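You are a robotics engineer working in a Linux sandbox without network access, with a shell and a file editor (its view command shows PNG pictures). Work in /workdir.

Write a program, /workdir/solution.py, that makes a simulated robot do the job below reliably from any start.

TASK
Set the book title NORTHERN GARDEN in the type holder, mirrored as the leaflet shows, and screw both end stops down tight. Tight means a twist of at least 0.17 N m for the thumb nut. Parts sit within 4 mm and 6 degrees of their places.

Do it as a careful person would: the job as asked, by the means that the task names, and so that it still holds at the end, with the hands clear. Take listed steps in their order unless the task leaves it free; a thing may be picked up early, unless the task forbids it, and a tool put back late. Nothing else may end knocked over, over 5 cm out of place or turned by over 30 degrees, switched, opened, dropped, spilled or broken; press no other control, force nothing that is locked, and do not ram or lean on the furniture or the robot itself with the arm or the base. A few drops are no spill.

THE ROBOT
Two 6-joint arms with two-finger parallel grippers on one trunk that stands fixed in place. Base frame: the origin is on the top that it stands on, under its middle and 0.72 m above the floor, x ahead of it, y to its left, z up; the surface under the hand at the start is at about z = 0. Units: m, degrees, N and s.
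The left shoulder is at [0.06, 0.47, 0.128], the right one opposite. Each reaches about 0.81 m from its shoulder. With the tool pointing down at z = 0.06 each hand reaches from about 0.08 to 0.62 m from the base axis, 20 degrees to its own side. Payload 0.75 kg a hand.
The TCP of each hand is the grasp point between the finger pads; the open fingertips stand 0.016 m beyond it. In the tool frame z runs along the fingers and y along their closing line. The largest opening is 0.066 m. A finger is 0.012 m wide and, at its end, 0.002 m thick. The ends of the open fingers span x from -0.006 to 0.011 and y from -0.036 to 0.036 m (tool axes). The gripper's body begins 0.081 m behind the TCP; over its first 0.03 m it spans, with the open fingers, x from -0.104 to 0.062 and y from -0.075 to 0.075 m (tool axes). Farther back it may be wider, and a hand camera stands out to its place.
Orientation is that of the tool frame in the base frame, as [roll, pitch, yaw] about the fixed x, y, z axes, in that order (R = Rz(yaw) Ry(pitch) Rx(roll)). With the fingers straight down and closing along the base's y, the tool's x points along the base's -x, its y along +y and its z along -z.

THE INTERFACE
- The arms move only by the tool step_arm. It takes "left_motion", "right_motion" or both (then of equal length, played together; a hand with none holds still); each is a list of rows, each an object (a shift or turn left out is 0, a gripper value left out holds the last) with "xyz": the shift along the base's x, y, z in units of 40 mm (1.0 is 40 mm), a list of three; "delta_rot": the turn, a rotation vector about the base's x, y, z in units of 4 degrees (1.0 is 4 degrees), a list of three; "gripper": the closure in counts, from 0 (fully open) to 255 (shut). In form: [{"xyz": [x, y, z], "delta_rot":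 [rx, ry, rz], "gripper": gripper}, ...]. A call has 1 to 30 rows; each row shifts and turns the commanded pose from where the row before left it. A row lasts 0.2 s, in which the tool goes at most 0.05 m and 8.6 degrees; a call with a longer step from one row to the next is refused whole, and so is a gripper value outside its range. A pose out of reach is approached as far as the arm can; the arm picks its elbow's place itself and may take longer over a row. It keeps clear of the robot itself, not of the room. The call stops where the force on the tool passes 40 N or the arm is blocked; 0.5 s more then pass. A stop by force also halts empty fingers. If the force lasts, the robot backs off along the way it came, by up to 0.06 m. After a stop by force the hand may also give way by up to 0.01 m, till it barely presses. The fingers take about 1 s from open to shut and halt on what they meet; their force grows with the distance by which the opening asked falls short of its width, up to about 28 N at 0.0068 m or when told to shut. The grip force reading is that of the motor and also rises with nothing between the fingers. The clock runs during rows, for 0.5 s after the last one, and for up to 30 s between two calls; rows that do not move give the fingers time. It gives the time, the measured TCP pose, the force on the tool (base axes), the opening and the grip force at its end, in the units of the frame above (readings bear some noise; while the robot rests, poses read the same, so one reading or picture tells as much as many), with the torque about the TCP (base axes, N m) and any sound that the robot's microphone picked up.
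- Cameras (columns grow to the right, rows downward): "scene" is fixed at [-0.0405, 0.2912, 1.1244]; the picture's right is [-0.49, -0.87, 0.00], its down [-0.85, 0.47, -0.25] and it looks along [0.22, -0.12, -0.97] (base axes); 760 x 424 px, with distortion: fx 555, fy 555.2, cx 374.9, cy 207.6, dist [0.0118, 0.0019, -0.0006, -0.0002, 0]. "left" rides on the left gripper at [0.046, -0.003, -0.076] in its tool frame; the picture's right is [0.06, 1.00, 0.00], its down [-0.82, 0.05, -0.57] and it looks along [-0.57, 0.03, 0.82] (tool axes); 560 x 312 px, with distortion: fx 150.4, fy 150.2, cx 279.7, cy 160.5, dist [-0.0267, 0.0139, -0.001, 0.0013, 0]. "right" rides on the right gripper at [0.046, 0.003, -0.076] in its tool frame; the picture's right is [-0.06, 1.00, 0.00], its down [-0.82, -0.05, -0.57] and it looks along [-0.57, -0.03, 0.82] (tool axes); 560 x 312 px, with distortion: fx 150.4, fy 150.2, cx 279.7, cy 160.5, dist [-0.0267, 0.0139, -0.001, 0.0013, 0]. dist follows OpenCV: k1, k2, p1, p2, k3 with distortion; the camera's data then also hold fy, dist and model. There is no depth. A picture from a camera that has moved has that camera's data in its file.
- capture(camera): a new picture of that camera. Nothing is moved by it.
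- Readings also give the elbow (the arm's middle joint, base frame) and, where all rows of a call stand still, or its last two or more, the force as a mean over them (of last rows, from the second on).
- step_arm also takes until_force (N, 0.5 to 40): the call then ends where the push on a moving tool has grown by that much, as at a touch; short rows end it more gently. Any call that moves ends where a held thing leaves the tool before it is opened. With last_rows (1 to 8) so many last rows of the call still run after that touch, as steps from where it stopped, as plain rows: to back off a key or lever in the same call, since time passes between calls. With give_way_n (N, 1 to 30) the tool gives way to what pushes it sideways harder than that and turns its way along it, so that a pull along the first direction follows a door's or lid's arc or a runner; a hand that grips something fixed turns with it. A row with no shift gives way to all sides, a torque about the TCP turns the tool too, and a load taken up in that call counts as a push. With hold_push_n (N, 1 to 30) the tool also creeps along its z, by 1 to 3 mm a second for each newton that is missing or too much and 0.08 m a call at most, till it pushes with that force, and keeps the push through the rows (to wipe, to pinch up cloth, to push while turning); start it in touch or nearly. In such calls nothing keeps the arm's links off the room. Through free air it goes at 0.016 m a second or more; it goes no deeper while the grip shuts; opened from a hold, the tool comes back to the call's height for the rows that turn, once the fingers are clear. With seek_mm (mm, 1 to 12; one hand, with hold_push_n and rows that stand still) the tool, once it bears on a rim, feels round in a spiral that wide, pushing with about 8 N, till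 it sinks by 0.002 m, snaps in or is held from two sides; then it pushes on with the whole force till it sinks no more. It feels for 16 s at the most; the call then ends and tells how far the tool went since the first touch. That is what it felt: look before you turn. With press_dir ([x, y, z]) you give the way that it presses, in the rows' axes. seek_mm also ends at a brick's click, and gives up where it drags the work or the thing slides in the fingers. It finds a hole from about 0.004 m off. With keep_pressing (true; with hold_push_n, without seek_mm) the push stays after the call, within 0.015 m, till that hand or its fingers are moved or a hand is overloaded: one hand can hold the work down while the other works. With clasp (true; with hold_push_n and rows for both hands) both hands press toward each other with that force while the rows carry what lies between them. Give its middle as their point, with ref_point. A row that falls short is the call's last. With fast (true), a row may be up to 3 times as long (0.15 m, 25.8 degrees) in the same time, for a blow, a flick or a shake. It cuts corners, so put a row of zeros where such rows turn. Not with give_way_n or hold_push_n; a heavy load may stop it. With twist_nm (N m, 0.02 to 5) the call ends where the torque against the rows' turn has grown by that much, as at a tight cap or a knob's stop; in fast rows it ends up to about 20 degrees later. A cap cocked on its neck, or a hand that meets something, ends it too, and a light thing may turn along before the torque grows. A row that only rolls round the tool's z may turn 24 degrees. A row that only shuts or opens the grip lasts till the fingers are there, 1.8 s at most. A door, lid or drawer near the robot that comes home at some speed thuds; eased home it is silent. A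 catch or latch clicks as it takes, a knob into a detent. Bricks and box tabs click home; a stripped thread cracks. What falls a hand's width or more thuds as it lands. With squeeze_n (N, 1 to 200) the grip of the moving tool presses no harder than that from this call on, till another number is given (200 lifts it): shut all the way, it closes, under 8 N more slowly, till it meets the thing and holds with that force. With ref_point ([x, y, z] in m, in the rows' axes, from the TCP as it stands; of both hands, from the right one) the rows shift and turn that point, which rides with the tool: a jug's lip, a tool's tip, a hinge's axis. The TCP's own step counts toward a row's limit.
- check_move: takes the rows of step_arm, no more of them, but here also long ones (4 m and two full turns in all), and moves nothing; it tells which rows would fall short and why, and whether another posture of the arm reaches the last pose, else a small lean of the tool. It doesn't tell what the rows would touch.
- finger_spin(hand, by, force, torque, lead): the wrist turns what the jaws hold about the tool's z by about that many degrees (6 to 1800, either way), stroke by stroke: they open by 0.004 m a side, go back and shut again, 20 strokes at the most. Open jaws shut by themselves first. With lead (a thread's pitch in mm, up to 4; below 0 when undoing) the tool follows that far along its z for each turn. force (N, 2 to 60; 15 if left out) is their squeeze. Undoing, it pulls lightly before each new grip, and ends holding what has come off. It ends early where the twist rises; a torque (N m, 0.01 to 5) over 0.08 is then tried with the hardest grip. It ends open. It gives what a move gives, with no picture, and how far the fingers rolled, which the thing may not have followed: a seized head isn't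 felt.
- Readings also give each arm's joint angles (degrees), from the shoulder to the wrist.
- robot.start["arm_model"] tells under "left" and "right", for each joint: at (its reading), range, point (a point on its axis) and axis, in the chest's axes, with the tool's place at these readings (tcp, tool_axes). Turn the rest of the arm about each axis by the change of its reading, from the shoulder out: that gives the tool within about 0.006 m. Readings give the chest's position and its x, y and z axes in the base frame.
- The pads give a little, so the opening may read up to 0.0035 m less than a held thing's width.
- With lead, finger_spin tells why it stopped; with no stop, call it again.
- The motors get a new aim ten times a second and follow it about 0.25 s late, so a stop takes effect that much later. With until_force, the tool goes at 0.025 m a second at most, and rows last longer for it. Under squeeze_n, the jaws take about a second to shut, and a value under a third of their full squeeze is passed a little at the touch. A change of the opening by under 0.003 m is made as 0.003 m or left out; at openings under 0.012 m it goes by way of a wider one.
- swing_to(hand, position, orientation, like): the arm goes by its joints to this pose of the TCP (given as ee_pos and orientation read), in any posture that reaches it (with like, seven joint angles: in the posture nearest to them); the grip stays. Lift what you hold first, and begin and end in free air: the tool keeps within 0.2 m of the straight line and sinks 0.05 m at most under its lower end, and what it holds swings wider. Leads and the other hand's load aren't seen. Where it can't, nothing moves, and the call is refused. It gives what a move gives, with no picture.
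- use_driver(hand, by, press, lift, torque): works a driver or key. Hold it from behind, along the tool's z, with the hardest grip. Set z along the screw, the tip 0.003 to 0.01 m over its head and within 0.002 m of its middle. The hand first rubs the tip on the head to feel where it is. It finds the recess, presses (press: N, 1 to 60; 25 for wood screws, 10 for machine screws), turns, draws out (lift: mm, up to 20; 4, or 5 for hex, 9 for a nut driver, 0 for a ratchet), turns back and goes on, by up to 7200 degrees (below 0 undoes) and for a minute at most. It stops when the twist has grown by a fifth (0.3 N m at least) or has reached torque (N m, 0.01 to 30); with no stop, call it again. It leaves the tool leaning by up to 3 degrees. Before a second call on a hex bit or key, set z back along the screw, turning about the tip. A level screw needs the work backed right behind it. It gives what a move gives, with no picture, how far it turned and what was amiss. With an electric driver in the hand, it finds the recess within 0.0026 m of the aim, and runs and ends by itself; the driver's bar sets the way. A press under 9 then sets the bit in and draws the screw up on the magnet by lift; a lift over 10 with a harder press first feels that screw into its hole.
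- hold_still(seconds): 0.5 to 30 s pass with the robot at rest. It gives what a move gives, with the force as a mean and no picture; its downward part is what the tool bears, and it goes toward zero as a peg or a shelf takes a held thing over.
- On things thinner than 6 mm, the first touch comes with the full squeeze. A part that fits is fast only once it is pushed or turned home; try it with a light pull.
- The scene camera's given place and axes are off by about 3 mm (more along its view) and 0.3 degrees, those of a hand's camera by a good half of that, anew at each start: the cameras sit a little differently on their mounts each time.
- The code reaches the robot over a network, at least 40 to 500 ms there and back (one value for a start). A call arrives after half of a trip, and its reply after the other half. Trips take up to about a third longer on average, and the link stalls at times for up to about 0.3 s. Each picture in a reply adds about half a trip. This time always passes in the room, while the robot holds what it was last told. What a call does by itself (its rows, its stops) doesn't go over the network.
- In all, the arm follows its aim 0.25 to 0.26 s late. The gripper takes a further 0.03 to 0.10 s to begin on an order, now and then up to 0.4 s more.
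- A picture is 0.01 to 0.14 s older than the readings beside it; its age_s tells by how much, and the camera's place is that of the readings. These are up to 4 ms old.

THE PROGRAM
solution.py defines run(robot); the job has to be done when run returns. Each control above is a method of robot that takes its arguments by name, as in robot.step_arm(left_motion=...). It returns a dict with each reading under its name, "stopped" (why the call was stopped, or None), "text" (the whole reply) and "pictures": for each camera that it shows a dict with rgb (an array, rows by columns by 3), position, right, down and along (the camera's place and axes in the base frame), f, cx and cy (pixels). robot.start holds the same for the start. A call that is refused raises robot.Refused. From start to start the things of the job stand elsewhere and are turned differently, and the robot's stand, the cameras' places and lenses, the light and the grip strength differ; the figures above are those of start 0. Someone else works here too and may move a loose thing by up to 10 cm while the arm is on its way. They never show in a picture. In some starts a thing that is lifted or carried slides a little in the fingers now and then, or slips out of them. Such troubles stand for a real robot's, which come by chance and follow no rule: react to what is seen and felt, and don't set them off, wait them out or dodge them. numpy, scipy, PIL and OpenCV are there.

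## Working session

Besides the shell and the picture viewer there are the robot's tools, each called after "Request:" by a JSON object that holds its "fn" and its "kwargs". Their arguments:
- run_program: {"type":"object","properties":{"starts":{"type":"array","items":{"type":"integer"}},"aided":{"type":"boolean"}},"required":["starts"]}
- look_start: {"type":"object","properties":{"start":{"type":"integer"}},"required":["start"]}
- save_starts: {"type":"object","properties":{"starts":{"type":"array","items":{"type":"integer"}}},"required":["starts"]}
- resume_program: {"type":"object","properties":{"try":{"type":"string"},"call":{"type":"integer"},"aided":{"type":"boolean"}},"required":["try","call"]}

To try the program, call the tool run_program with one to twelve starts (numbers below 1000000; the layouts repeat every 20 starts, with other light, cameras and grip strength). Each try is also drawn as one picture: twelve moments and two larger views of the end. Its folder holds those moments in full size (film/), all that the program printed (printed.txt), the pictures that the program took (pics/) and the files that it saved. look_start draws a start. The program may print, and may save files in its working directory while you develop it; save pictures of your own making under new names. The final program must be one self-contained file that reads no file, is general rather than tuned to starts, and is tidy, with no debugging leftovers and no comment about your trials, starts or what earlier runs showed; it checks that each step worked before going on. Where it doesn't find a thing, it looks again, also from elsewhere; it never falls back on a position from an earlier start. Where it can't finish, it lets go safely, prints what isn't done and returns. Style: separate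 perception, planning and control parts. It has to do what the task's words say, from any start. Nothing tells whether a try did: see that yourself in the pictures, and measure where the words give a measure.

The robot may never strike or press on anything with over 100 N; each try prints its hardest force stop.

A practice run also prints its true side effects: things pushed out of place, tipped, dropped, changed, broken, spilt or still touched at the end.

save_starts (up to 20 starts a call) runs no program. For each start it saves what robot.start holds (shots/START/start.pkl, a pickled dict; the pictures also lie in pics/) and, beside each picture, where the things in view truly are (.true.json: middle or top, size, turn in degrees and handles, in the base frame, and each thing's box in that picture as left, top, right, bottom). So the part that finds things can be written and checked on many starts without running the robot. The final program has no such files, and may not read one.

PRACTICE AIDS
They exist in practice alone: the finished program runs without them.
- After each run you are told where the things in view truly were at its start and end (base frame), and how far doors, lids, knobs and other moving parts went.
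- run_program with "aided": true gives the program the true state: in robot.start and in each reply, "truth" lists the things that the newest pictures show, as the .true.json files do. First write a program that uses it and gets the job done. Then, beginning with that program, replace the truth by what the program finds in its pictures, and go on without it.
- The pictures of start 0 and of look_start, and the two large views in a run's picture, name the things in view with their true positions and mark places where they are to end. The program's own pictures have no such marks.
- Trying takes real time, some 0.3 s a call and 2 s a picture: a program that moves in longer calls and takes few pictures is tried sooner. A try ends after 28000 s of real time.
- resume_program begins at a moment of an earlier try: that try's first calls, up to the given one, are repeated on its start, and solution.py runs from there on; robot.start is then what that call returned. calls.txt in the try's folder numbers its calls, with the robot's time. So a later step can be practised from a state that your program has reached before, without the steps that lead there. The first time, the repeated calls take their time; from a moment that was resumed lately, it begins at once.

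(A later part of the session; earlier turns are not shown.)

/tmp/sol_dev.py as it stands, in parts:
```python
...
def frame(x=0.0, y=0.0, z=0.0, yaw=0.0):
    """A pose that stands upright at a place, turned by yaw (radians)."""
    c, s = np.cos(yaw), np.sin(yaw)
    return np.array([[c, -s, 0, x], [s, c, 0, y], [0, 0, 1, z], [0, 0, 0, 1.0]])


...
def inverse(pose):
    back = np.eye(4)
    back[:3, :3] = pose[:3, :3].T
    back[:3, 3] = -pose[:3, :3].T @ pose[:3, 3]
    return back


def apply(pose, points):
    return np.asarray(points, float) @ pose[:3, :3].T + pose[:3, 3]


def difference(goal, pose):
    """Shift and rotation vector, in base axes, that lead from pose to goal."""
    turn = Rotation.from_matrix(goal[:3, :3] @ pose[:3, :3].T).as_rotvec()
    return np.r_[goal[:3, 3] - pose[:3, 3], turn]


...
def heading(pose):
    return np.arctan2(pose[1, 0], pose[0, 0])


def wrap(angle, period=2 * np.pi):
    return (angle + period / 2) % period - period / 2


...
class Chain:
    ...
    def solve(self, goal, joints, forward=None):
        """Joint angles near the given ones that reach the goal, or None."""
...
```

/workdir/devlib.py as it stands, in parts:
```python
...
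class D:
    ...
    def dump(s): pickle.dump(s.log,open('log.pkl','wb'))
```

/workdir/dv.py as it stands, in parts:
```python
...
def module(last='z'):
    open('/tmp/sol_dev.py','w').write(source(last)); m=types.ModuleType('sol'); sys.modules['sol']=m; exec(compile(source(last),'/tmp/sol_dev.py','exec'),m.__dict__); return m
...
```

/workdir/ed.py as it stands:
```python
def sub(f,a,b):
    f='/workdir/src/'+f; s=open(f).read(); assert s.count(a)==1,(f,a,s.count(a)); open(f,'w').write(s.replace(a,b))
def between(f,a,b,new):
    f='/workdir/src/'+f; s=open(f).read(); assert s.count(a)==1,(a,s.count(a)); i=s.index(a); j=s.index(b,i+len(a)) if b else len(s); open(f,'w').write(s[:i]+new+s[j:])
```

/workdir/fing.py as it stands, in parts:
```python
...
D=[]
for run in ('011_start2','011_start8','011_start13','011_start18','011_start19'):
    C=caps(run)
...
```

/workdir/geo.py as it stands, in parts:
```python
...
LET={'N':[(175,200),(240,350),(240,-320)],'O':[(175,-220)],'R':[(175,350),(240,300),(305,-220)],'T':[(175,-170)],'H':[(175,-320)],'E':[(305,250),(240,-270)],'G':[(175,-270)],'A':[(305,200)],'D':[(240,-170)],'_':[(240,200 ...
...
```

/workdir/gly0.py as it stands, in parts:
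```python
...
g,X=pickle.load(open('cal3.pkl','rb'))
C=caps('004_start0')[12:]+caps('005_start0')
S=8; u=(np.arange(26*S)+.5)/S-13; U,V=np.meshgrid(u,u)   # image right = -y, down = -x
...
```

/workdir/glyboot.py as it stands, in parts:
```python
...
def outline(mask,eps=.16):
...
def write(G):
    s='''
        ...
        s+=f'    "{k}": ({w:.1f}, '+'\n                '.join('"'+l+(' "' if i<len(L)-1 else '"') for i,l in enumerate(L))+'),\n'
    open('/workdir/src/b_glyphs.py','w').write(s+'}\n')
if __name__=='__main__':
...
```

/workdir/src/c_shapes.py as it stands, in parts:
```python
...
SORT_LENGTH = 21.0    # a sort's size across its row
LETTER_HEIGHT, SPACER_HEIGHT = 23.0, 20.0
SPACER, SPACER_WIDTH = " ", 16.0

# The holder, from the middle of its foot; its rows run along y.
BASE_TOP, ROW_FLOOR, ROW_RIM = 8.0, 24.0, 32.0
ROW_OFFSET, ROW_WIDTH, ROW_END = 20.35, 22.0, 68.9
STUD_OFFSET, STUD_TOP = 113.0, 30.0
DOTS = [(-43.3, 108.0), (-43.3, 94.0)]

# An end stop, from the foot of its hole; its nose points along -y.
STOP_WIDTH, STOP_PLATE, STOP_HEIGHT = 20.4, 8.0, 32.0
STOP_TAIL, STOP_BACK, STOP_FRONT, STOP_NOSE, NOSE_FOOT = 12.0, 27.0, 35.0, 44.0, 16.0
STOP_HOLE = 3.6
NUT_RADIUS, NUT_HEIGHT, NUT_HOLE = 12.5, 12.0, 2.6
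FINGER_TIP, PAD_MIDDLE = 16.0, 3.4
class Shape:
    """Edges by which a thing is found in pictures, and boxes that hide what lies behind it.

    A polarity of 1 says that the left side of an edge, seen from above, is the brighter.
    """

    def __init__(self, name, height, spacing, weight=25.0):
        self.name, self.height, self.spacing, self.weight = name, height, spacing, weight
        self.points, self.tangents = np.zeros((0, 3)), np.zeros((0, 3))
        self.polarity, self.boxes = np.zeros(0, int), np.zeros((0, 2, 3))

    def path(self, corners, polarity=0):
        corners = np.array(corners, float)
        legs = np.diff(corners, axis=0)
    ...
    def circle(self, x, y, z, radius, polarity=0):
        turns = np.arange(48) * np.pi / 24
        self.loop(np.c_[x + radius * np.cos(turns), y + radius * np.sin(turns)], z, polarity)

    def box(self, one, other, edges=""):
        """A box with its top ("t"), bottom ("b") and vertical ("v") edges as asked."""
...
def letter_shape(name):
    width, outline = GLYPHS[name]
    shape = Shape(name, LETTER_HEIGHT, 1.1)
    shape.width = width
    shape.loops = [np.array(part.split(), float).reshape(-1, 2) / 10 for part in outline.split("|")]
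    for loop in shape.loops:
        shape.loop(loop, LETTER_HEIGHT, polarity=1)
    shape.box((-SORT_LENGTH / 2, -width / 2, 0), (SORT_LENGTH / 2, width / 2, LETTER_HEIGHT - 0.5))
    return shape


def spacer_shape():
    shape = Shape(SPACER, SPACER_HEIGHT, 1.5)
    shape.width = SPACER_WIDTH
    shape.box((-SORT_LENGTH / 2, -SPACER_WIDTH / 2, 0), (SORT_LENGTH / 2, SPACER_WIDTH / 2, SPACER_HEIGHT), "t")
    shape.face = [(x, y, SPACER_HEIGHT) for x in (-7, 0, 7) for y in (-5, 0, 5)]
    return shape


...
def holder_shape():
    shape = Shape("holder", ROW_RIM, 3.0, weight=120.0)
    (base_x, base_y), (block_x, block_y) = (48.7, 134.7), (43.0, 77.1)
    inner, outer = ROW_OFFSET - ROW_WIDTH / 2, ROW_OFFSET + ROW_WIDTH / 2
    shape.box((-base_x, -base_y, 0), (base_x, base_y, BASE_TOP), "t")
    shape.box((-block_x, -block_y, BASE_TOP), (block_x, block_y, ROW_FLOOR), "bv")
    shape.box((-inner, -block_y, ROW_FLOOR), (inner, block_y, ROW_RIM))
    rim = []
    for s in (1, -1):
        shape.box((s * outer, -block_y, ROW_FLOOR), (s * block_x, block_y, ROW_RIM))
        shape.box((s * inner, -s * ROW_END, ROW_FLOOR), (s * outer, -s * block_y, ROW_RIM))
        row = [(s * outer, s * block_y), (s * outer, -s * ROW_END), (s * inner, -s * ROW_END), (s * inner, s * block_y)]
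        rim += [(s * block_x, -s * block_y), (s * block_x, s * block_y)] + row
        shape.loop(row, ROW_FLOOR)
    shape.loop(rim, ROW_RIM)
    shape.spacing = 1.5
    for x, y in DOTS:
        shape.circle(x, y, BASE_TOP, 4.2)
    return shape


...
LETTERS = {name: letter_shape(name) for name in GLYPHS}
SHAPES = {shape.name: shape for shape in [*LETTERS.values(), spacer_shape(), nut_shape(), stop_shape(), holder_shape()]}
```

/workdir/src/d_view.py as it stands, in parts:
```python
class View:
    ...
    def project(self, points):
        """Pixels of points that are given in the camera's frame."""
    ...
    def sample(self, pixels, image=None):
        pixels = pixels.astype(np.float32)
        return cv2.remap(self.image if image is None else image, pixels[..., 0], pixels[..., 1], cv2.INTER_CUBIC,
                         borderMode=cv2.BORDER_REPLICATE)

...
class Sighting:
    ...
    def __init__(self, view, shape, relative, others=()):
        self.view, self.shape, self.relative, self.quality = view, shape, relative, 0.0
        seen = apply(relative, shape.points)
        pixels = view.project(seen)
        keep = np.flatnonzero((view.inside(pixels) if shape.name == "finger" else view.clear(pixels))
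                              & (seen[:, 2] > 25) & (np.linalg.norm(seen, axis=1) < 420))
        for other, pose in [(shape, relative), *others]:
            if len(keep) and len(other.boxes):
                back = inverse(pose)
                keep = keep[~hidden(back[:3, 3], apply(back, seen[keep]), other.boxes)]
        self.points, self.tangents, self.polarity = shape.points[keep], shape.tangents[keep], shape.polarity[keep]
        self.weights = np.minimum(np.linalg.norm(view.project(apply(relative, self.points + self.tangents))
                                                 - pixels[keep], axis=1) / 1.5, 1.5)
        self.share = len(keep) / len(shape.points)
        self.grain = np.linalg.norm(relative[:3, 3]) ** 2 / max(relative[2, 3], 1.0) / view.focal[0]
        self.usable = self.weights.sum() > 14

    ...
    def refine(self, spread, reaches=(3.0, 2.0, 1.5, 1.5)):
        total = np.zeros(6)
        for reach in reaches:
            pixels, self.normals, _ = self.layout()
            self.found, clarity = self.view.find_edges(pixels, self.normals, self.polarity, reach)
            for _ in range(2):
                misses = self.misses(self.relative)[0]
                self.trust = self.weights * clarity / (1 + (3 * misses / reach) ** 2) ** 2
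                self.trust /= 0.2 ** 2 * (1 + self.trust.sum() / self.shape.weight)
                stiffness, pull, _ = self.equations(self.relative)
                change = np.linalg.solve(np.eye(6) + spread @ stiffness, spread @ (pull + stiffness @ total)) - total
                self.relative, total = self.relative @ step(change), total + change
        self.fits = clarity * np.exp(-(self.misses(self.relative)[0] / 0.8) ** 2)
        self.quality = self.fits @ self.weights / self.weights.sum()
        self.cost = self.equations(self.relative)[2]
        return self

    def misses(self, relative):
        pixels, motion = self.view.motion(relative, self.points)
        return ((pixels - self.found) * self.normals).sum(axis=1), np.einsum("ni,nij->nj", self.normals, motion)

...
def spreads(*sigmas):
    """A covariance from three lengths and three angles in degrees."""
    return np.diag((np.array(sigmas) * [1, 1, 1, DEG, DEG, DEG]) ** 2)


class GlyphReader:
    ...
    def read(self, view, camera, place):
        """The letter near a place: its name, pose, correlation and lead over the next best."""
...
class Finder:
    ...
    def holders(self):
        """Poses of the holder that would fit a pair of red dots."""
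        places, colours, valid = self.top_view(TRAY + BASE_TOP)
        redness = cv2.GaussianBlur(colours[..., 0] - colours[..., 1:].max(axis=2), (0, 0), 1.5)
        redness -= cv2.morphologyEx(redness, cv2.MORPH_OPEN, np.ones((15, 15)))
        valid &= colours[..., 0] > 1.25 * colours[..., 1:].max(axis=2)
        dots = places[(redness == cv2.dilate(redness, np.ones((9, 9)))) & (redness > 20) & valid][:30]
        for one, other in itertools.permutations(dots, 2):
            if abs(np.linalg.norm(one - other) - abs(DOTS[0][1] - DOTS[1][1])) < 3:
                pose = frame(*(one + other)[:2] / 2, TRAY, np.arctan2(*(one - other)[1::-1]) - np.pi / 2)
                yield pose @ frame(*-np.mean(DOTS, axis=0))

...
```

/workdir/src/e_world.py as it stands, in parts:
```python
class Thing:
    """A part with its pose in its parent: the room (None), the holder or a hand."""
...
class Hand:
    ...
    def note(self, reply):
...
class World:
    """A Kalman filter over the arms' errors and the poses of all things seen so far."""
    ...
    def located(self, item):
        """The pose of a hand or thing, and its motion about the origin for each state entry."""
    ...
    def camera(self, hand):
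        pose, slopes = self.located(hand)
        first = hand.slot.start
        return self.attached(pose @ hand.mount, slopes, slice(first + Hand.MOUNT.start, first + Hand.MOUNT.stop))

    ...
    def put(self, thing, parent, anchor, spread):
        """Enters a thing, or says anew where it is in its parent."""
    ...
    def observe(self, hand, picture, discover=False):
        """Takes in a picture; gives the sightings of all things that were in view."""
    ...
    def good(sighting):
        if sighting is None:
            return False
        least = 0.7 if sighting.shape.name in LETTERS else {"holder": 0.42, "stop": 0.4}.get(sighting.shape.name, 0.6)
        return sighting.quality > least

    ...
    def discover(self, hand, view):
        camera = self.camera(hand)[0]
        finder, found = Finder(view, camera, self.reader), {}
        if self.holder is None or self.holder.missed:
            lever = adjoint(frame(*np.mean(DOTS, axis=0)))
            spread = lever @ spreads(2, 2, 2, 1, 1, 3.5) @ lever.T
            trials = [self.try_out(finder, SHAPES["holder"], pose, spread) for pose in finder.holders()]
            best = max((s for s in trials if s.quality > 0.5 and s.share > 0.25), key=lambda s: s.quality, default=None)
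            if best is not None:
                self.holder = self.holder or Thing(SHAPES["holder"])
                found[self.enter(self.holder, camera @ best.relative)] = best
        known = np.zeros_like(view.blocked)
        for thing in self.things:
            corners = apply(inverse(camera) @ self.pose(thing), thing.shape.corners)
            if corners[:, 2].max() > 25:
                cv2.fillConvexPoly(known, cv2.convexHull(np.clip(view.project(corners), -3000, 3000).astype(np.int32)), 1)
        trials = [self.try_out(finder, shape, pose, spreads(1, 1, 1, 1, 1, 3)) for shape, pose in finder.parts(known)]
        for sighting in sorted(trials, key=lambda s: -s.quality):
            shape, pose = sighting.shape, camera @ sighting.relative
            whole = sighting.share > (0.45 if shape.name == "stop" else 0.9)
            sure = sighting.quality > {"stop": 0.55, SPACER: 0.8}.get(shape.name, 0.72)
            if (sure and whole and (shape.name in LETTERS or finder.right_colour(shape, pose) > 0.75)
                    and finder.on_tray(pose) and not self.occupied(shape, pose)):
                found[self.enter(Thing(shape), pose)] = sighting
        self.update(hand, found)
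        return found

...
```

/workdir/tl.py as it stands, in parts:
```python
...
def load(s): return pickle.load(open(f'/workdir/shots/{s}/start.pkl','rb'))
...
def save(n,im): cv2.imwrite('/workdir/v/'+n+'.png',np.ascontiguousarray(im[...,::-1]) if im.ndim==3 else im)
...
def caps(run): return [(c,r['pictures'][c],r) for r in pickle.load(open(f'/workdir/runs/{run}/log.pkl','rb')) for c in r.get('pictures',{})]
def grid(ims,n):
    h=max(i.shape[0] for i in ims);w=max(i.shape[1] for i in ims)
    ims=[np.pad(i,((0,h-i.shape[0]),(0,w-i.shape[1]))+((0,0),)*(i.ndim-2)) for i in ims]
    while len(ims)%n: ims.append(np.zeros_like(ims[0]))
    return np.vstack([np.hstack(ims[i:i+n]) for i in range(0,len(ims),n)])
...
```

```bash
cd /workdir; python - <<'E'
from ed import *
sub('c_shapes.py','''DOTS = [(-43.3, 108.0), (-43.3, 94.0)]
''','''BASE_X, BASE_Y, BLOCK_X, BLOCK_Y = 48.7, 134.7, 43.0, 77.1
DOT_X, DOT_Y, DOT_PITCH, DOT_RADIUS = -43.3, 101.0, 14.0, 4.2
''')
sub('c_shapes.py','(base_x, base_y), (block_x, block_y) = (48.7, 134.7), (43.0, 77.1)\n    ','')
s=open('src/c_shapes.py').read()
for n in('base_x','base_y','block_x','block_y'): s=s.replace(n,n.upper())
open('src/c_shapes.py','w').write(s)
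sub('c_shapes.py','''    for x, y in DOTS:
        shape.circle(x, y, BASE_TOP, 4.2)''','''    for s in (1, -1):
        shape.circle(DOT_X, DOT_Y + s * DOT_PITCH / 2, BASE_TOP, DOT_RADIUS)''')
sub('d_view.py','abs(DOTS[0][1] - DOTS[1][1])','DOT_PITCH')
sub('d_view.py','frame(*-np.mean(DOTS, axis=0))','frame(-DOT_X, -DOT_Y)')
sub('e_world.py','frame(*np.mean(DOTS, axis=0))','frame(DOT_X, DOT_Y)')
E
cat > calib.py <<'E'
from dv import *
from geo import LET
import glyboot
S=module('e')
RUNS=['011_start2','011_start8','011_start18','007_start1','011_start19','005_start0']
REC=[]
for run in RUNS:
    st=load(int(run.split('start')[1])); W=S.World(st); W.read_again=lambda *a:None; W.forget=lambda t:None; W.discover=lambda *a:{}
    for n,ps in LET.items():
        for x,y in ps: W.put(S.Thing(S.SHAPES[n.replace('_',' ')]),None,S.frame(x,y,8),S.spreads(.2,.2,0,0,0,1))
    W.holder=W.put(S.Thing(S.SHAPES['holder']),None,S.frame(220,15,8),S.spreads(.01,.01,0,0,0,.01))
    for n,y in(('stop',110),('stop',40),('nut',-40),('nut',-95)):
        if not(run=='005_start0' and n=='stop'): W.put(S.Thing(S.SHAPES[n]),None,S.frame(328,y,8),S.spreads(1,1,0,0,0,.1))
    W.loosen=lambda *a:None
    C=caps(run); C=[c for c in C if abs(c[2]['state'][c[0]+'_ee_pos'][0])<.4]
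    first=[c for h in('left','right') for c in C if c[0]==h][:0]+[C[k] for k in ((4,3,20,19) if run[:3]!='005' else ())]
    for k,(h,p,r) in enumerate(first+C):
        hand=W.hands[h]; hand.note(r['state']); s=W.observe(hand,p)
        if k>=len(first) and sum(W.good(x) for x in s.values())>=4:
            cam=W.camera(hand)[0]; W.view.response=None
            REC.append((run,W.view,cam,[(t.name,t.anchor,W.pose(t),x) for t,x in s.items() if t.name!='finger' and x.quality>.4]))
    print(run,len(REC),[np.round(W.pose(t)[:2,3],1) for t in W.things[-4:]],flush=True)
    for h in W.hands.values(): e=W.state[h.slot]; print('  ',np.degrees(e[:8]),e[8:11],e[17:20],np.degrees(e[20:]))
pickle.dump(REC,open('/tmp/rec.pkl','wb'))
E
cat > calib2.py <<'E'
from dv import *
import glyboot
S=module('e'); REC=pickle.load(open('/tmp/rec.pkl','rb'))
K=20; u=(np.arange(26*K)+.5)/K-13; U,V=np.meshgrid(u[2::5],-u[2::5]); acc={}
for run,view,cam,L in REC:
    for n,anchor,pose,x in L:
        if n in S.LETTERS and x.share>.98 and x.grain<1.35 and x.quality>.6:
            px=view.project(S.apply(S.inverse(cam)@anchor,np.stack([V,U,0*U+S.LETTER_HEIGHT],2))); im=view.sample(px).mean(2); lo,hi=np.percentile(im[12:-12,24:-24],[15,92])
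            im=(im-lo)/(hi-lo); sharp=np.hypot(*np.gradient(im))**2; acc.setdefault(n,[]).append((sharp.mean()**3,im))
ims=[];G={}
for n in sorted(acc):
    l=acc[n]; im=sum(w*i for w,i in l)/sum(w for w,i in l); im=cv2.resize(im,(26*K,26*K),interpolation=cv2.INTER_CUBIC)
    w=S.LETTERS[n].width; UU,VV=np.meshgrid(u,u); lo,hi=np.percentile(im[(abs(UU)<w/2-1)&(abs(VV)<9.5)],[8,95])
    m=(im>(lo+hi)/2)&(abs(UU)<w/2-.6)&(abs(VV)<9.6); G[n]=(w,glyboot.outline(m,.22))
    ys,xs=np.nonzero(m); print(n,len(l),'u',u[xs.min()].round(2),u[xs.max()].round(2),'v',-u[ys.max()].round(2),-u[ys.min()].round(2),len(G[n][1].split())//2)
    o=np.dstack([np.clip(im*170+60,0,255).astype('u1')]*3).copy()
    for part in G[n][1].split('|'):
        q=np.array(part.split(),float).reshape(-1,2)/10; cv2.polylines(o,[np.c_[(q[:,1]+13)*K,(13-q[:,0])*K].astype('i4')],True,(255,0,0),2)
    cv2.rectangle(o,(int((13-w/2)*K),int(2.5*K)),(int((13+w/2)*K),int(23.5*K)),(0,255,0),2); ims.append(cv2.resize(o,None,fx=.45,fy=.45,interpolation=cv2.INTER_AREA))
save('a',grid(ims,7))
if len(sys.argv)>1: glyboot.write(G)
E
cat > calib3.py <<'E'
from dv import *
S=module('e'); REC=pickle.load(open('/tmp/rec.pkl','rb'))
P={'holder':(S.holder_shape,'BASE_TOP ROW_FLOOR ROW_RIM ROW_OFFSET ROW_WIDTH ROW_END BASE_X BASE_Y BLOCK_X BLOCK_Y DOT_X DOT_Y DOT_PITCH DOT_RADIUS'),
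'stop':(S.stop_shape,'STOP_WIDTH STOP_PLATE STOP_HEIGHT STOP_TAIL STOP_BACK STOP_FRONT STOP_NOSE NOSE_FOOT STOP_HOLE'),'nut':(S.nut_shape,'NUT_RADIUS NUT_HEIGHT NUT_HOLE'),' ':(S.spacer_shape,'SORT_LENGTH SPACER_WIDTH SPACER_HEIGHT')}
for name,(build,ks) in P.items():
    ks=ks.split(); b=build(); D=[]
    for k in ks:
        v=getattr(S,k)
        for e in(1e-4,-1e-4):
            setattr(S,k,v+e); c=build()
            if len(c.points)==len(b.points): break
        D.append((c.points-b.points)/e); setattr(S,k,v)
    D=np.array(D); D[abs(D)>5]=0; idx={tuple(p):i for i,p in enumerate(b.points)}; J=[];e=[];w=[];rr=[]
    for run,view,cam,L in REC:
        for n,anchor,pose,x in L:
            if n!=name or x.grain>1.4: continue
            i=[idx[tuple(p)] for p in x.points]; m,sl=x.misses(S.inverse(cam)@pose); J.append(np.einsum('ni,kni->nk',sl[:,:3],D[:,i])); e.append(m); w.append(x.weights*(x.fits>.05)); rr+=[run]*len(m)
    J,e,w,rr=np.vstack(J),np.concatenate(e),np.concatenate(w),np.array(rr); print(name,ks)
    for sel in ['all']+sorted(set(rr)):
        d=np.zeros(len(ks))
        for it in range(10):
            ww=w*((rr==sel)|(sel=='all'))/(1+((e+J@d)/.4)**2); d=-np.linalg.solve(J.T@(J*ww[:,None])+np.eye(len(ks))*.3,J.T@(ww*e))
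        print('  ',sel[-8:].ljust(8),np.array([getattr(S,k) for k in ks])+d,round(float(np.median(abs(e+J@d)[ww>0])),2))
E
python calib.py; python calib2.py; python calib3.py
```

```text
011_start2 28 [array([328. , 109.9]), array([327.9,  39.9]), array([327.8, -40. ]), array([327.7, -95.1])]
   [ 0.32  0.14 -0.09 -1.31  0.81 -0.82 -0.37 -0.47] [ 1.76 -2.   -1.31] [ 0.29  1.15 -0.07] [-0.1   0.13 -0.13]
   [ 0.27 -0.23  0.19 -0.7   2.34 -1.8  -0.13 -0.05] [ 8.59  1.43 -1.7 ] [-0.82  0.6  -4.87] [-0.12 -0.13  0.2 ]
011_start8 55 [array([327.6, 109.5]), array([327.4, 109.5]), array([327. , -40.1]), array([326.9, -94.9])]
   [ 1.35 -0.23  0.02 -5.11  3.03 -1.05 -0.39  1.35] [ 9.38 -6.16 -4.58] [ 2.63 -0.21  0.91] [0.16 0.47 0.11]
   [ 0.67 -0.64  0.65 -2.01 -0.6  -0.02 -0.6   0.46] [ 0.91  4.28 -2.71] [ 1.56  0.92 -1.53] [ 0.21 -0.16  0.2 ]
011_start18 83 [array([327.9, 110.2]), array([327.9,  40. ]), array([327.7, -40. ]), array([327.5, -95.1])]
   [-0.69 -0.26 -0.13  2.37  0.67 -0.65  0.07  0.25] [ 1.94  2.23 -2.08] [ 1.38 -1.12  2.42] [-0.02  0.18  0.14]
   [-0.42 -0.25  0.42  1.18 -1.72 -0.48 -0.    0.66] [-3.85 -0.11  1.1 ] [-1.76  0.22  1.61] [ 0.13 -0.1   0.15]
007_start1 110 [array([327.7, 109.8]), array([327.7,  40. ]), array([327.4, -40. ]), array([327.3, -95. ])]
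   [ 0.42  1.21  1.05 -1.92 -1.7   0.11  1.53 -3.97] [-0.66 -1.82 10.74] [-0.24  0.15 -2.95] [-0.24  0.61 -0.05]
   [ 1.26 -2.03 -0.18 -3.36  4.47  2.27 -2.49  4.66] [ 12.94   8.61 -18.17] [ 0.39  0.51 -3.52] [-0.15 -0.25  0.13]
011_start19 138 [array([328.2, 109.7]), array([328.2,  39.8]), array([328.2, -40.1]), array([328.1, -95.1])]
   [-0.38 -0.31  0.01  1.22  0.95 -1.79 -0.06  0.55] [ 2.98  0.57 -1.09] [ 1.13 -1.04  0.02] [-0.07  0.23  0.22]
   [-0.88 -0.18  0.18  3.31 -0.46  3.48  0.31  0.1 ] [-0.35 -4.67  0.88] [-0.51  1.53 -1.07] [-0.03 -0.31  0.09]
005_start0 184 [array([ 304.8, -170.7]), array([220.,  15.]), array([328.2, -40.1]), array([328.2, -95.4])]
   [ 0.24  0.52  0.57  0.87 -1.83 -3.72  0.79 -1.  ] [-1.05  1.96  5.93] [-0.59  1.25 -3.33] [-0.07  0.23  0.02]
   [ 0.15 -0.31 -0.5   0.03 -0.11  1.58  0.13  0.46] [-2.27  0.33 -1.42] [ 1.36 -0.01 -1.  ] [-0.04 -0.07 -0.05]
A 9 u -7.38 8.02 v -8.82 8.32 27
B 18 u -7.22 7.02 v -8.68 8.48 38
C 7 u -7.12 6.88 v -8.52 8.28 34
D 6 u -8.38 7.68 v -8.68 8.48 28
E 20 u -6.38 6.27 v -8.62 8.38 27
F 1 u -6.62 6.07 v -8.48 8.78 30
G 7 u -7.98 8.07 v -8.52 8.62 39
H 2 u -7.72 7.77 v -8.73 8.72 35
N 16 u -7.78 7.77 v -8.73 8.38 26
O 9 u -8.62 8.12 v -8.43 8.62 33
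P 16 u -7.18 6.38 v -8.62 8.38 28
R 13 u -7.38 6.68 v -8.88 8.32 33
T 2 u -7.32 6.88 v -8.88 8.57 19
holder ['BASE_TOP', 'ROW_FLOOR', 'ROW_RIM', 'ROW_OFFSET', 'ROW_WIDTH', 'ROW_END', 'BASE_X', 'BASE_Y', 'BLOCK_X', 'BLOCK_Y', 'DOT_X', 'DOT_Y', 'DOT_PITCH', 'DOT_RADIUS']
   all      [  8.74  23.24  31.94  20.35  22.45  68.82  48.5  134.26  42.97  77.09 -43.27 101.33  13.22   4.06] 0.24
   5_start0 [  8.18  23.38  31.98  20.35  22.41  68.82  48.65 134.9   42.96  77.11 -43.55 101.6   13.17   4.1 ] 0.26
   7_start1 [  8.95  23.22  31.88  20.44  22.31  69.03  48.52 134.26  42.86  77.07 -43.29 101.29  13.14   4.01] 0.22
   _start18 [  9.61  23.06  31.89  20.32  22.5   68.77  47.94 133.3   42.99  77.1  -42.96 101.37  12.98   3.94] 0.23
   _start19 [  8.36  22.99  31.87  20.34  22.46  68.76  48.49 134.73  43.08  77.13 -43.42 101.09  13.09   4.26] 0.19
   1_start2 [  8.95  23.14  31.79  20.39  22.53  68.91  48.54 134.04  43.    77.06 -43.05 101.44  13.14   3.98] 0.2
   1_start8 [  8.95  22.78  31.81  20.16  22.94  68.58  48.57 133.7   43.01  77.05 -43.35 101.13  13.05   4.22] 0.24
stop ['STOP_WIDTH', 'STOP_PLATE', 'STOP_HEIGHT', 'STOP_TAIL', 'STOP_BACK', 'STOP_FRONT', 'STOP_NOSE', 'NOSE_FOOT', 'STOP_HOLE']
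   all      [20.49  9.28 31.34 12.07 27.08 34.34 43.92 15.37  3.2 ] 0.19
   7_start1 [20.25  8.92 31.2  11.84 27.32 35.   43.9  15.54  3.41] 0.13
   _start18 [20.45  9.2  31.18 12.01 27.11 34.34 43.88 15.04  3.34] 0.16
   _start19 [20.72  9.39 31.9  12.37 26.99 35.   44.08 15.51  2.73] 0.14
   1_start2 [20.42  8.83 30.9  11.94 27.34 35.   43.91 15.22  3.48] 0.15
   1_start8 [20.55  9.7  31.65 12.08 26.88 35.   44.01 15.98  2.61] 0.16
nut ['NUT_RADIUS', 'NUT_HEIGHT', 'NUT_HOLE']
   all      [12.48 11.99  2.8 ] 0.22
   5_start0 [12.49 11.95  2.86] 0.26
   7_start1 [12.33 12.33  2.97] 0.19
   _start18 [12.6  12.13  2.42] 0.15
   _start19 [12.38 12.29  2.88] 0.11
   1_start2 [12.41 12.17  2.75] 0.13
   1_start8 [12.43 12.28  2.57] 0.17
  ['SORT_LENGTH', 'SPACER_WIDTH', 'SPACER_HEIGHT']
   all      [21.27 16.64 19.5 ] 0.18
   5_start0 [21.27 16.8  19.8 ] 0.12
   7_start1 [21.12 16.04 19.68] 0.18
   _start18 [21.11 16.68 19.43] 0.1
   _start19 [21.44 16.88 19.04] 0.21
   1_start2 [21.22 16.47 18.99] 0.12
   1_start8 [21.52 17.1  18.94] 0.2
```

View /workdir/v/a.png

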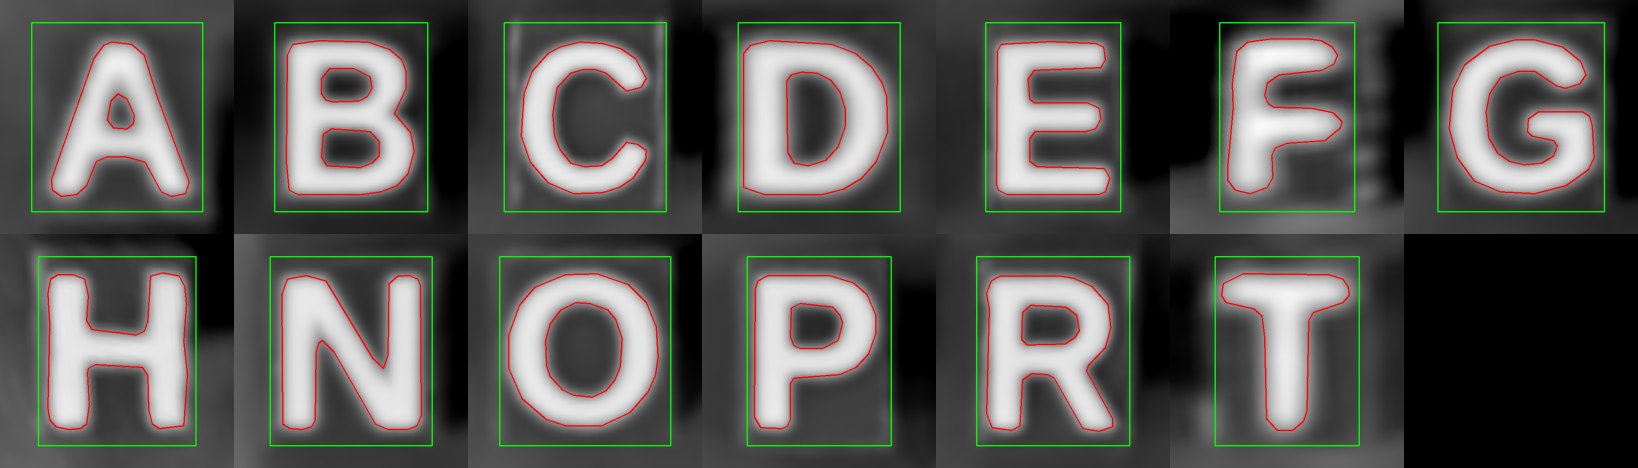

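```bash
cd /workdir; python - <<'E'
import sys; sys.path.insert(0,'src'); 
from ed import *
old={}; exec(open('src/b_glyphs.py').read(),old)
import subprocess; subprocess.run('python calib2.py w >/dev/null',shell=True)
new={}; exec(open('src/b_glyphs.py').read(),new); G=new['GLYPHS']
G['E']=(14.8,'85 -63 85 60 56 60 56 -26 17 -26 17 53 -13 53 -13 -26 -56 -26 -56 62 -85 62 -85 -63')
G['F']=(14.6,'85 -63 85 59 56 59 56 -26 11 -26 11 58 -19 58 -19 -26 -85 -26 -85 -63')
G['H']=(17.4,'85 -76 85 -38 18 -38 18 38 85 38 85 76 -85 76 -85 38 -14 38 -14 -38 -85 -38 -85 -76')
G['T']=(16.2,'85 -70 85 70 55 70 55 19 -85 19 -85 -19 55 -19 55 -70')
for k,w in dict(N=18.1,O=19.3,R=17.1,G=18.3,A=18.6,D=17.6,B=16.8,C=17.7,P=15.8).items(): G[k]=(w,G[k][1])
import glyboot; glyboot.write(G)
sub('c_shapes.py','8.0, 24.0, 32.0','8.6, 23.2, 31.9')
sub('c_shapes.py','20.35, 22.0, 68.9','20.35, 22.4, 68.85')
sub('c_shapes.py','48.7, 134.7, 43.0, 77.1','48.6, 134.5, 43.0, 77.1')
sub('c_shapes.py','-43.3, 101.0, 14.0, 4.2','-43.3, 101.3, 13.1, 4.05')
sub('c_shapes.py','20.4, 8.0, 32.0','20.4, 9.0, 31.2')
sub('c_shapes.py','12.0, 27.0, 35.0, 44.0, 16.0','12.0, 27.2, 35.0, 43.9, 15.3')
sub('c_shapes.py','STOP_HOLE = 3.6','STOP_HOLE = 3.4')
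sub('c_shapes.py','12.5, 12.0, 2.6','12.45, 12.1, 2.85')
sub('c_shapes.py','" ", 16.0','" ", 16.3')
sub('c_shapes.py','''    shape.box((-SORT_LENGTH / 2, -width / 2, 0), (SORT_LENGTH / 2, width / 2, LETTER_HEIGHT - 0.5))''','''    shape.telling, shape.spacing = len(shape.points), 2.5
    shape.box((-SORT_LENGTH / 2, -width / 2, 0), (SORT_LENGTH / 2, width / 2, LETTER_HEIGHT - 1), "bv")''')
sub('c_shapes.py','''SPACER_HEIGHT), "t")
''','''SPACER_HEIGHT), "t")
    shape.telling, shape.spacing = len(shape.points), 2.5
    shape.box(*shape.boxes[0], "bv")
''')
sub('c_shapes.py','''np.zeros(0, int), np.zeros((0, 2, 3))
''','''np.zeros(0, int), np.zeros((0, 2, 3))
        self.telling = None
''')
sub('c_shapes.py','''is the brighter.
''','''is the brighter.
    The first `telling` points decide whether the thing is there; the others only help.
''')
sub('d_view.py','''        self.share = len(keep) / len(shape.points)
''','''        self.telling = keep < (shape.telling or len(shape.points))
        self.share = self.telling.sum() / (shape.telling or len(shape.points))
''')
sub('d_view.py','self.usable = self.weights.sum() > 14','self.usable = self.weights @ self.telling > 12')
sub('d_view.py','self.fits @ self.weights / self.weights.sum()','np.average(self.fits, weights=self.weights * self.telling)')
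E
python - <<'E'
from dv import *
S=module('e')
for n,s in S.LETTERS.items(): print(n,[round(float((l[:,0]*np.roll(l[:,1],-1)-l[:,1]*np.roll(l[:,0],-1)).sum()/2)) for l in s.loops],end='; ')
E
cat > tq.py <<'E'
from dv import *
from geo import LET
S=module('e')
for run in sys.argv[1:]:
    st=load(int(run.split('start')[1])); W=S.World(st); out=[]
    for k,(h,p,r) in enumerate(caps(run)):
        hand=W.hands[h]; hand.note(r['state']); x0=W.state[:46].copy(); n=set(W.things); s=W.observe(hand,p,discover=True)
        a=W.located(hand)[0]; x1=W.state[:46].copy(); W.state[:46]=x0; b=W.located(hand)[0]; W.state[:46]=x1; d=S.difference(a,b)
        bad=' '.join(f"{t.name[:2]}!{int(x.quality*100)}" for t,x in s.items() if not W.good(x) and t.name!='finger')
        out.append(f"{k}{h[0]}:{np.linalg.norm(d[:3]):.1f}/{np.degrees(np.linalg.norm(d[3:])):.1f}"+(f'[{bad}]' if bad else ''))
    print(run,' '.join(out)); P=[];Q=[];ya=[];miss=[];used=set()
    TR={**{k.replace('_',' '):v for k,v in LET.items()},'holder':[(220,15)],'stop':[(328,110),(328,40)],'nut':[(328,-40),(328,-95)]}
    for n,ps in TR.items():
        for q in ps:
            c=[t for t in W.things if t.name==n and np.linalg.norm(W.pose(t)[:2,3]-q)<18]
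            if c: P.append(W.pose(c[0])[:2,3]);Q.append(q);ya.append(0 if n=='nut' else np.degrees(S.wrap(S.heading(W.pose(c[0])),np.pi)));used.add(c[0])
            else: miss.append((n,q))
    P,Q=np.array(P)@[1,1j],np.array(Q)@[1,1j]; c=np.polyfit(Q,P,1); e=abs(np.polyval(c,Q)-P); ya=np.array(ya)-np.degrees(np.angle(c[0]))
    print('   scale',round(abs(c[0]),4),'err rms/max',e.std().round(2),e.max().round(2),'yaw',ya.std().round(2),abs(ya).max().round(1),'missing',miss,'extra',[(t.name,W.pose(t)[:2,3].round()) for t in W.things if t not in used],flush=True)
E
(python tq.py 011_start2 011_start8 011_start13 > /tmp/o1 &  python tq.py 011_start18 011_start19 007_start1 > /tmp/o2; wait); cat /tmp/o1 /tmp/o2
```

```text
A [144, -8]; B [216, -24, -18]; C [109]; D [241, -56]; E [137]; F [113]; G [155]; H [154]; N [176]; O [228, -72]; P [159, -24]; R [181, -24]; T [95]; 011_start2 0l:3.1/1.6 1l:3.2/0.4 2l:2.9/1.1 3l:7.7/1.3 4l:1.1/0.2 5l:2.0/1.0 6l:1.0/0.7 7l:1.4/0.1 8l:1.4/0.1 9l:1.3/0.3 10l:1.3/0.3 11l:1.1/0.3 12l:1.7/0.2 13l:1.4/0.4 14l:1.1/0.3 15l:0.1/0.0 16l:0.1/0.0 17r:15.8/3.9 18r:10.5/2.8 19r:3.8/0.9 20r:4.7/0.2[N!55] 21r:1.1/0.3[N!68] 22r:0.8/0.5 23r:1.2/0.4 24r:0.4/0.1 25r:0.9/0.6[D!60 N!66 H!64] 26r:0.6/0.3 27r:1.2/0.5 28r:1.2/0.6 29r:1.1/0.3 30r:0.7/0.3 31r:1.0/0.3 32r:0.0/0.0 33r:0.0/0.0
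   scale 1.0006 err rms/max 0.21 0.85 yaw 0.43 1.0 missing [('H', (175, -320))] extra []
011_start8 0l:0.0/0.0 1l:6.6/1.4 2l:6.4/4.2 3l:4.7/1.6[N!55 R!57 R!62] 4l:1.1/0.2[N!64 R!63 B!66] 5l:0.8/0.3 6l:0.9/0.2 7l:1.3/0.3 8l:0.8/0.6 9l:1.1/0.5[E!60] 10l:1.4/0.8 11l:2.6/0.6[N!52 R!60 E!68] 12l:1.5/0.7[N!39 A!35  !54] 13l:1.3/0.5[A!37] 14l:1.4/0.2 15l:0.0/0.0 16l:0.0/0.0 17r:6.5/2.5 18r:6.1/1.4 19r:2.5/0.4 20r:2.8/0.3[E!69] 21r:0.8/0.1 22r:1.4/0.8 23r:2.5/0.3 24r:1.2/0.3[O!67] 25r:1.2/0.4[H!60] 26r:0.9/0.2 27r:1.3/0.3 28r:0.6/0.4 29r:0.6/0.1 30r:0.5/0.1 31r:0.3/0.2 32r:0.0/0.0 33r:0.0/0.0
   scale 0.9971 err rms/max 0.17 0.64 yaw 0.54 1.5 missing [('N', (240, 350)), ('R', (240, 300)), ('H', (175, -320)), ('E', (305, 250)), ('A', (305, 200)), (' ', (240, 200)), ('C', (175, 250))] extra []
011_start13 0l:7.7/2.5 1l:5.1/0.4 2l:4.7/4.3 3l:9.8/1.9[N!60 R!52 R!64] 4l:1.2/0.6[R!58 E!67] 5l:1.1/1.2[st!33 E!67] 6l:3.7/0.6 7l:0.8/0.1 8l:1.5/0.3[N!68] 9l:2.0/0.3[A!61] 10l:1.6/0.5[R!62] 11l:1.5/0.3[N!52 R!65 R!65] 12l:1.7/0.7[N!43 A!42] 13l:0.4/0.6[A!37] 14l:3.0/0.6 15l:0.1/0.2 16l:0.1/0.1 17r:9.9/3.3 18r:3.2/2.5 19r:3.9/0.9 20r:4.0/0.8 21r:1.0/0.2 22r:0.7/0.2 23r:1.4/0.2[F!58 P!66] 24r:1.1/0.4[P!66 O!63 T!66] 25r:1.1/0.4[D!66 H!64] 26r:0.5/0.1 27r:0.7/0.3 28r:0.6/0.4 29r:1.0/0.2 30r:0.9/0.3[nu!10] 31r:0.7/0.2 32r:0.2/0.1 33r:0.1/0.0
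   scale 0.998 err rms/max 0.42 1.84 yaw 0.85 2.2 missing [('N', (240, 350)), ('R', (175, 350)), ('R', (240, 300)), ('H', (175, -320)), ('A', (305, 200)), (' ', (240, 200)), ('F', (305, -170)), ('nut', (328, -40))] extra [('nut', array([349., -28.]))]
011_start18 0l:2.8/1.4 1l:4.0/1.0 2l:2.4/0.4 3l:0.9/0.2 4l:0.6/0.2 5l:0.7/0.1 6l:0.9/0.2 7l:0.8/0.1 8l:0.4/0.1 9l:0.6/0.3 10l:0.9/0.3 11l:1.1/0.2 12l:1.1/0.5 13l:0.7/0.2 14l:0.9/0.3 15l:0.1/0.1 16l:0.2/0.0 17r:3.7/1.6 18r:3.4/0.4 19r:2.4/0.6[F!67] 20r:3.2/0.8[O!69] 21r:0.7/0.4[A!69 O!61] 22r:0.8/0.2[A!60] 23r:2.1/0.3[F!54 R!67 P!51] 24r:0.8/0.5[R!65 P!51 O!64 T!55] 25r:0.9/0.1 26r:0.3/0.1 27r:1.5/0.3 28r:0.7/0.6 29r:0.6/0.3 30r:0.4/0.2 31r:1.3/0.1 32r:0.4/0.0 33r:0.3/0.0
   scale 0.9994 err rms/max 0.18 0.67 yaw 0.47 1.6 missing [('H', (175, -320))] extra []
011_start19 0l:5.6/2.7 1l:2.3/1.2 2l:4.3/4.3[A!60 E!60] 3l:5.0/1.6[R!65 N!58 R!57] 4l:1.1/0.2[A!53 R!59] 5l:1.8/0.4[A!61] 6l:1.3/0.3 7l:0.6/0.1 8l:0.9/0.5 9l:0.6/0.4[A!68] 10l:0.7/0.3[R!61] 11l:1.2/0.2[B!63 N!61 R!64] 12l:1.4/0.5[N!48 A!41] 13l:0.3/0.3[A!42] 14l:1.8/0.4 15l:0.2/0.1 16l:0.1/0.1 17r:7.0/6.5 18r:3.8/1.0 19r:1.3/0.3 20r:2.5/0.4[H!68] 21r:0.8/0.2 22r:0.3/0.1 23r:2.1/0.4 24r:1.1/0.3 25r:1.2/0.5[D!65 H!61] 26r:0.4/0.2 27r:0.9/0.1 28r:0.3/0.2 29r:0.7/0.2 30r:0.5/0.1 31r:0.7/0.3 32r:0.2/0.0 33r:0.2/0.0
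   scale 0.9999 err rms/max 0.06 0.36 yaw 0.42 1.2 missing [('N', (240, 350)), ('R', (175, 350)), ('R', (240, 300)), ('H', (175, -320)), ('A', (305, 200)), (' ', (240, 200)), (' ', (175, 300)), ('C', (175, 250))] extra []
007_start1 0l:3.4/1.6 1l:1.4/0.1 2l:2.3/0.6 3l:6.4/1.1 4l:1.0/0.3 5l:2.3/1.0 6l:1.4/0.7 7l:1.1/0.1 8l:1.2/0.2 9l:1.1/0.3 10l:0.8/0.4 11l:1.1/0.6 12l:1.9/0.4 13l:1.6/0.3 14r:11.5/4.1[st!7] 15r:4.7/1.5 16r:1.3/0.6 17r:3.5/0.4 18r:0.7/0.0 19r:0.9/0.4 20r:1.1/0.6 21r:0.5/0.3 22r:0.5/0.3[D!67] 23r:0.8/0.2 24r:0.4/0.2 25r:0.6/0.6 26r:0.9/0.1 27r:0.9/0.5
   scale 1.0015 err rms/max 0.11 0.49 yaw 0.44 1.2 missing [] extra []
```

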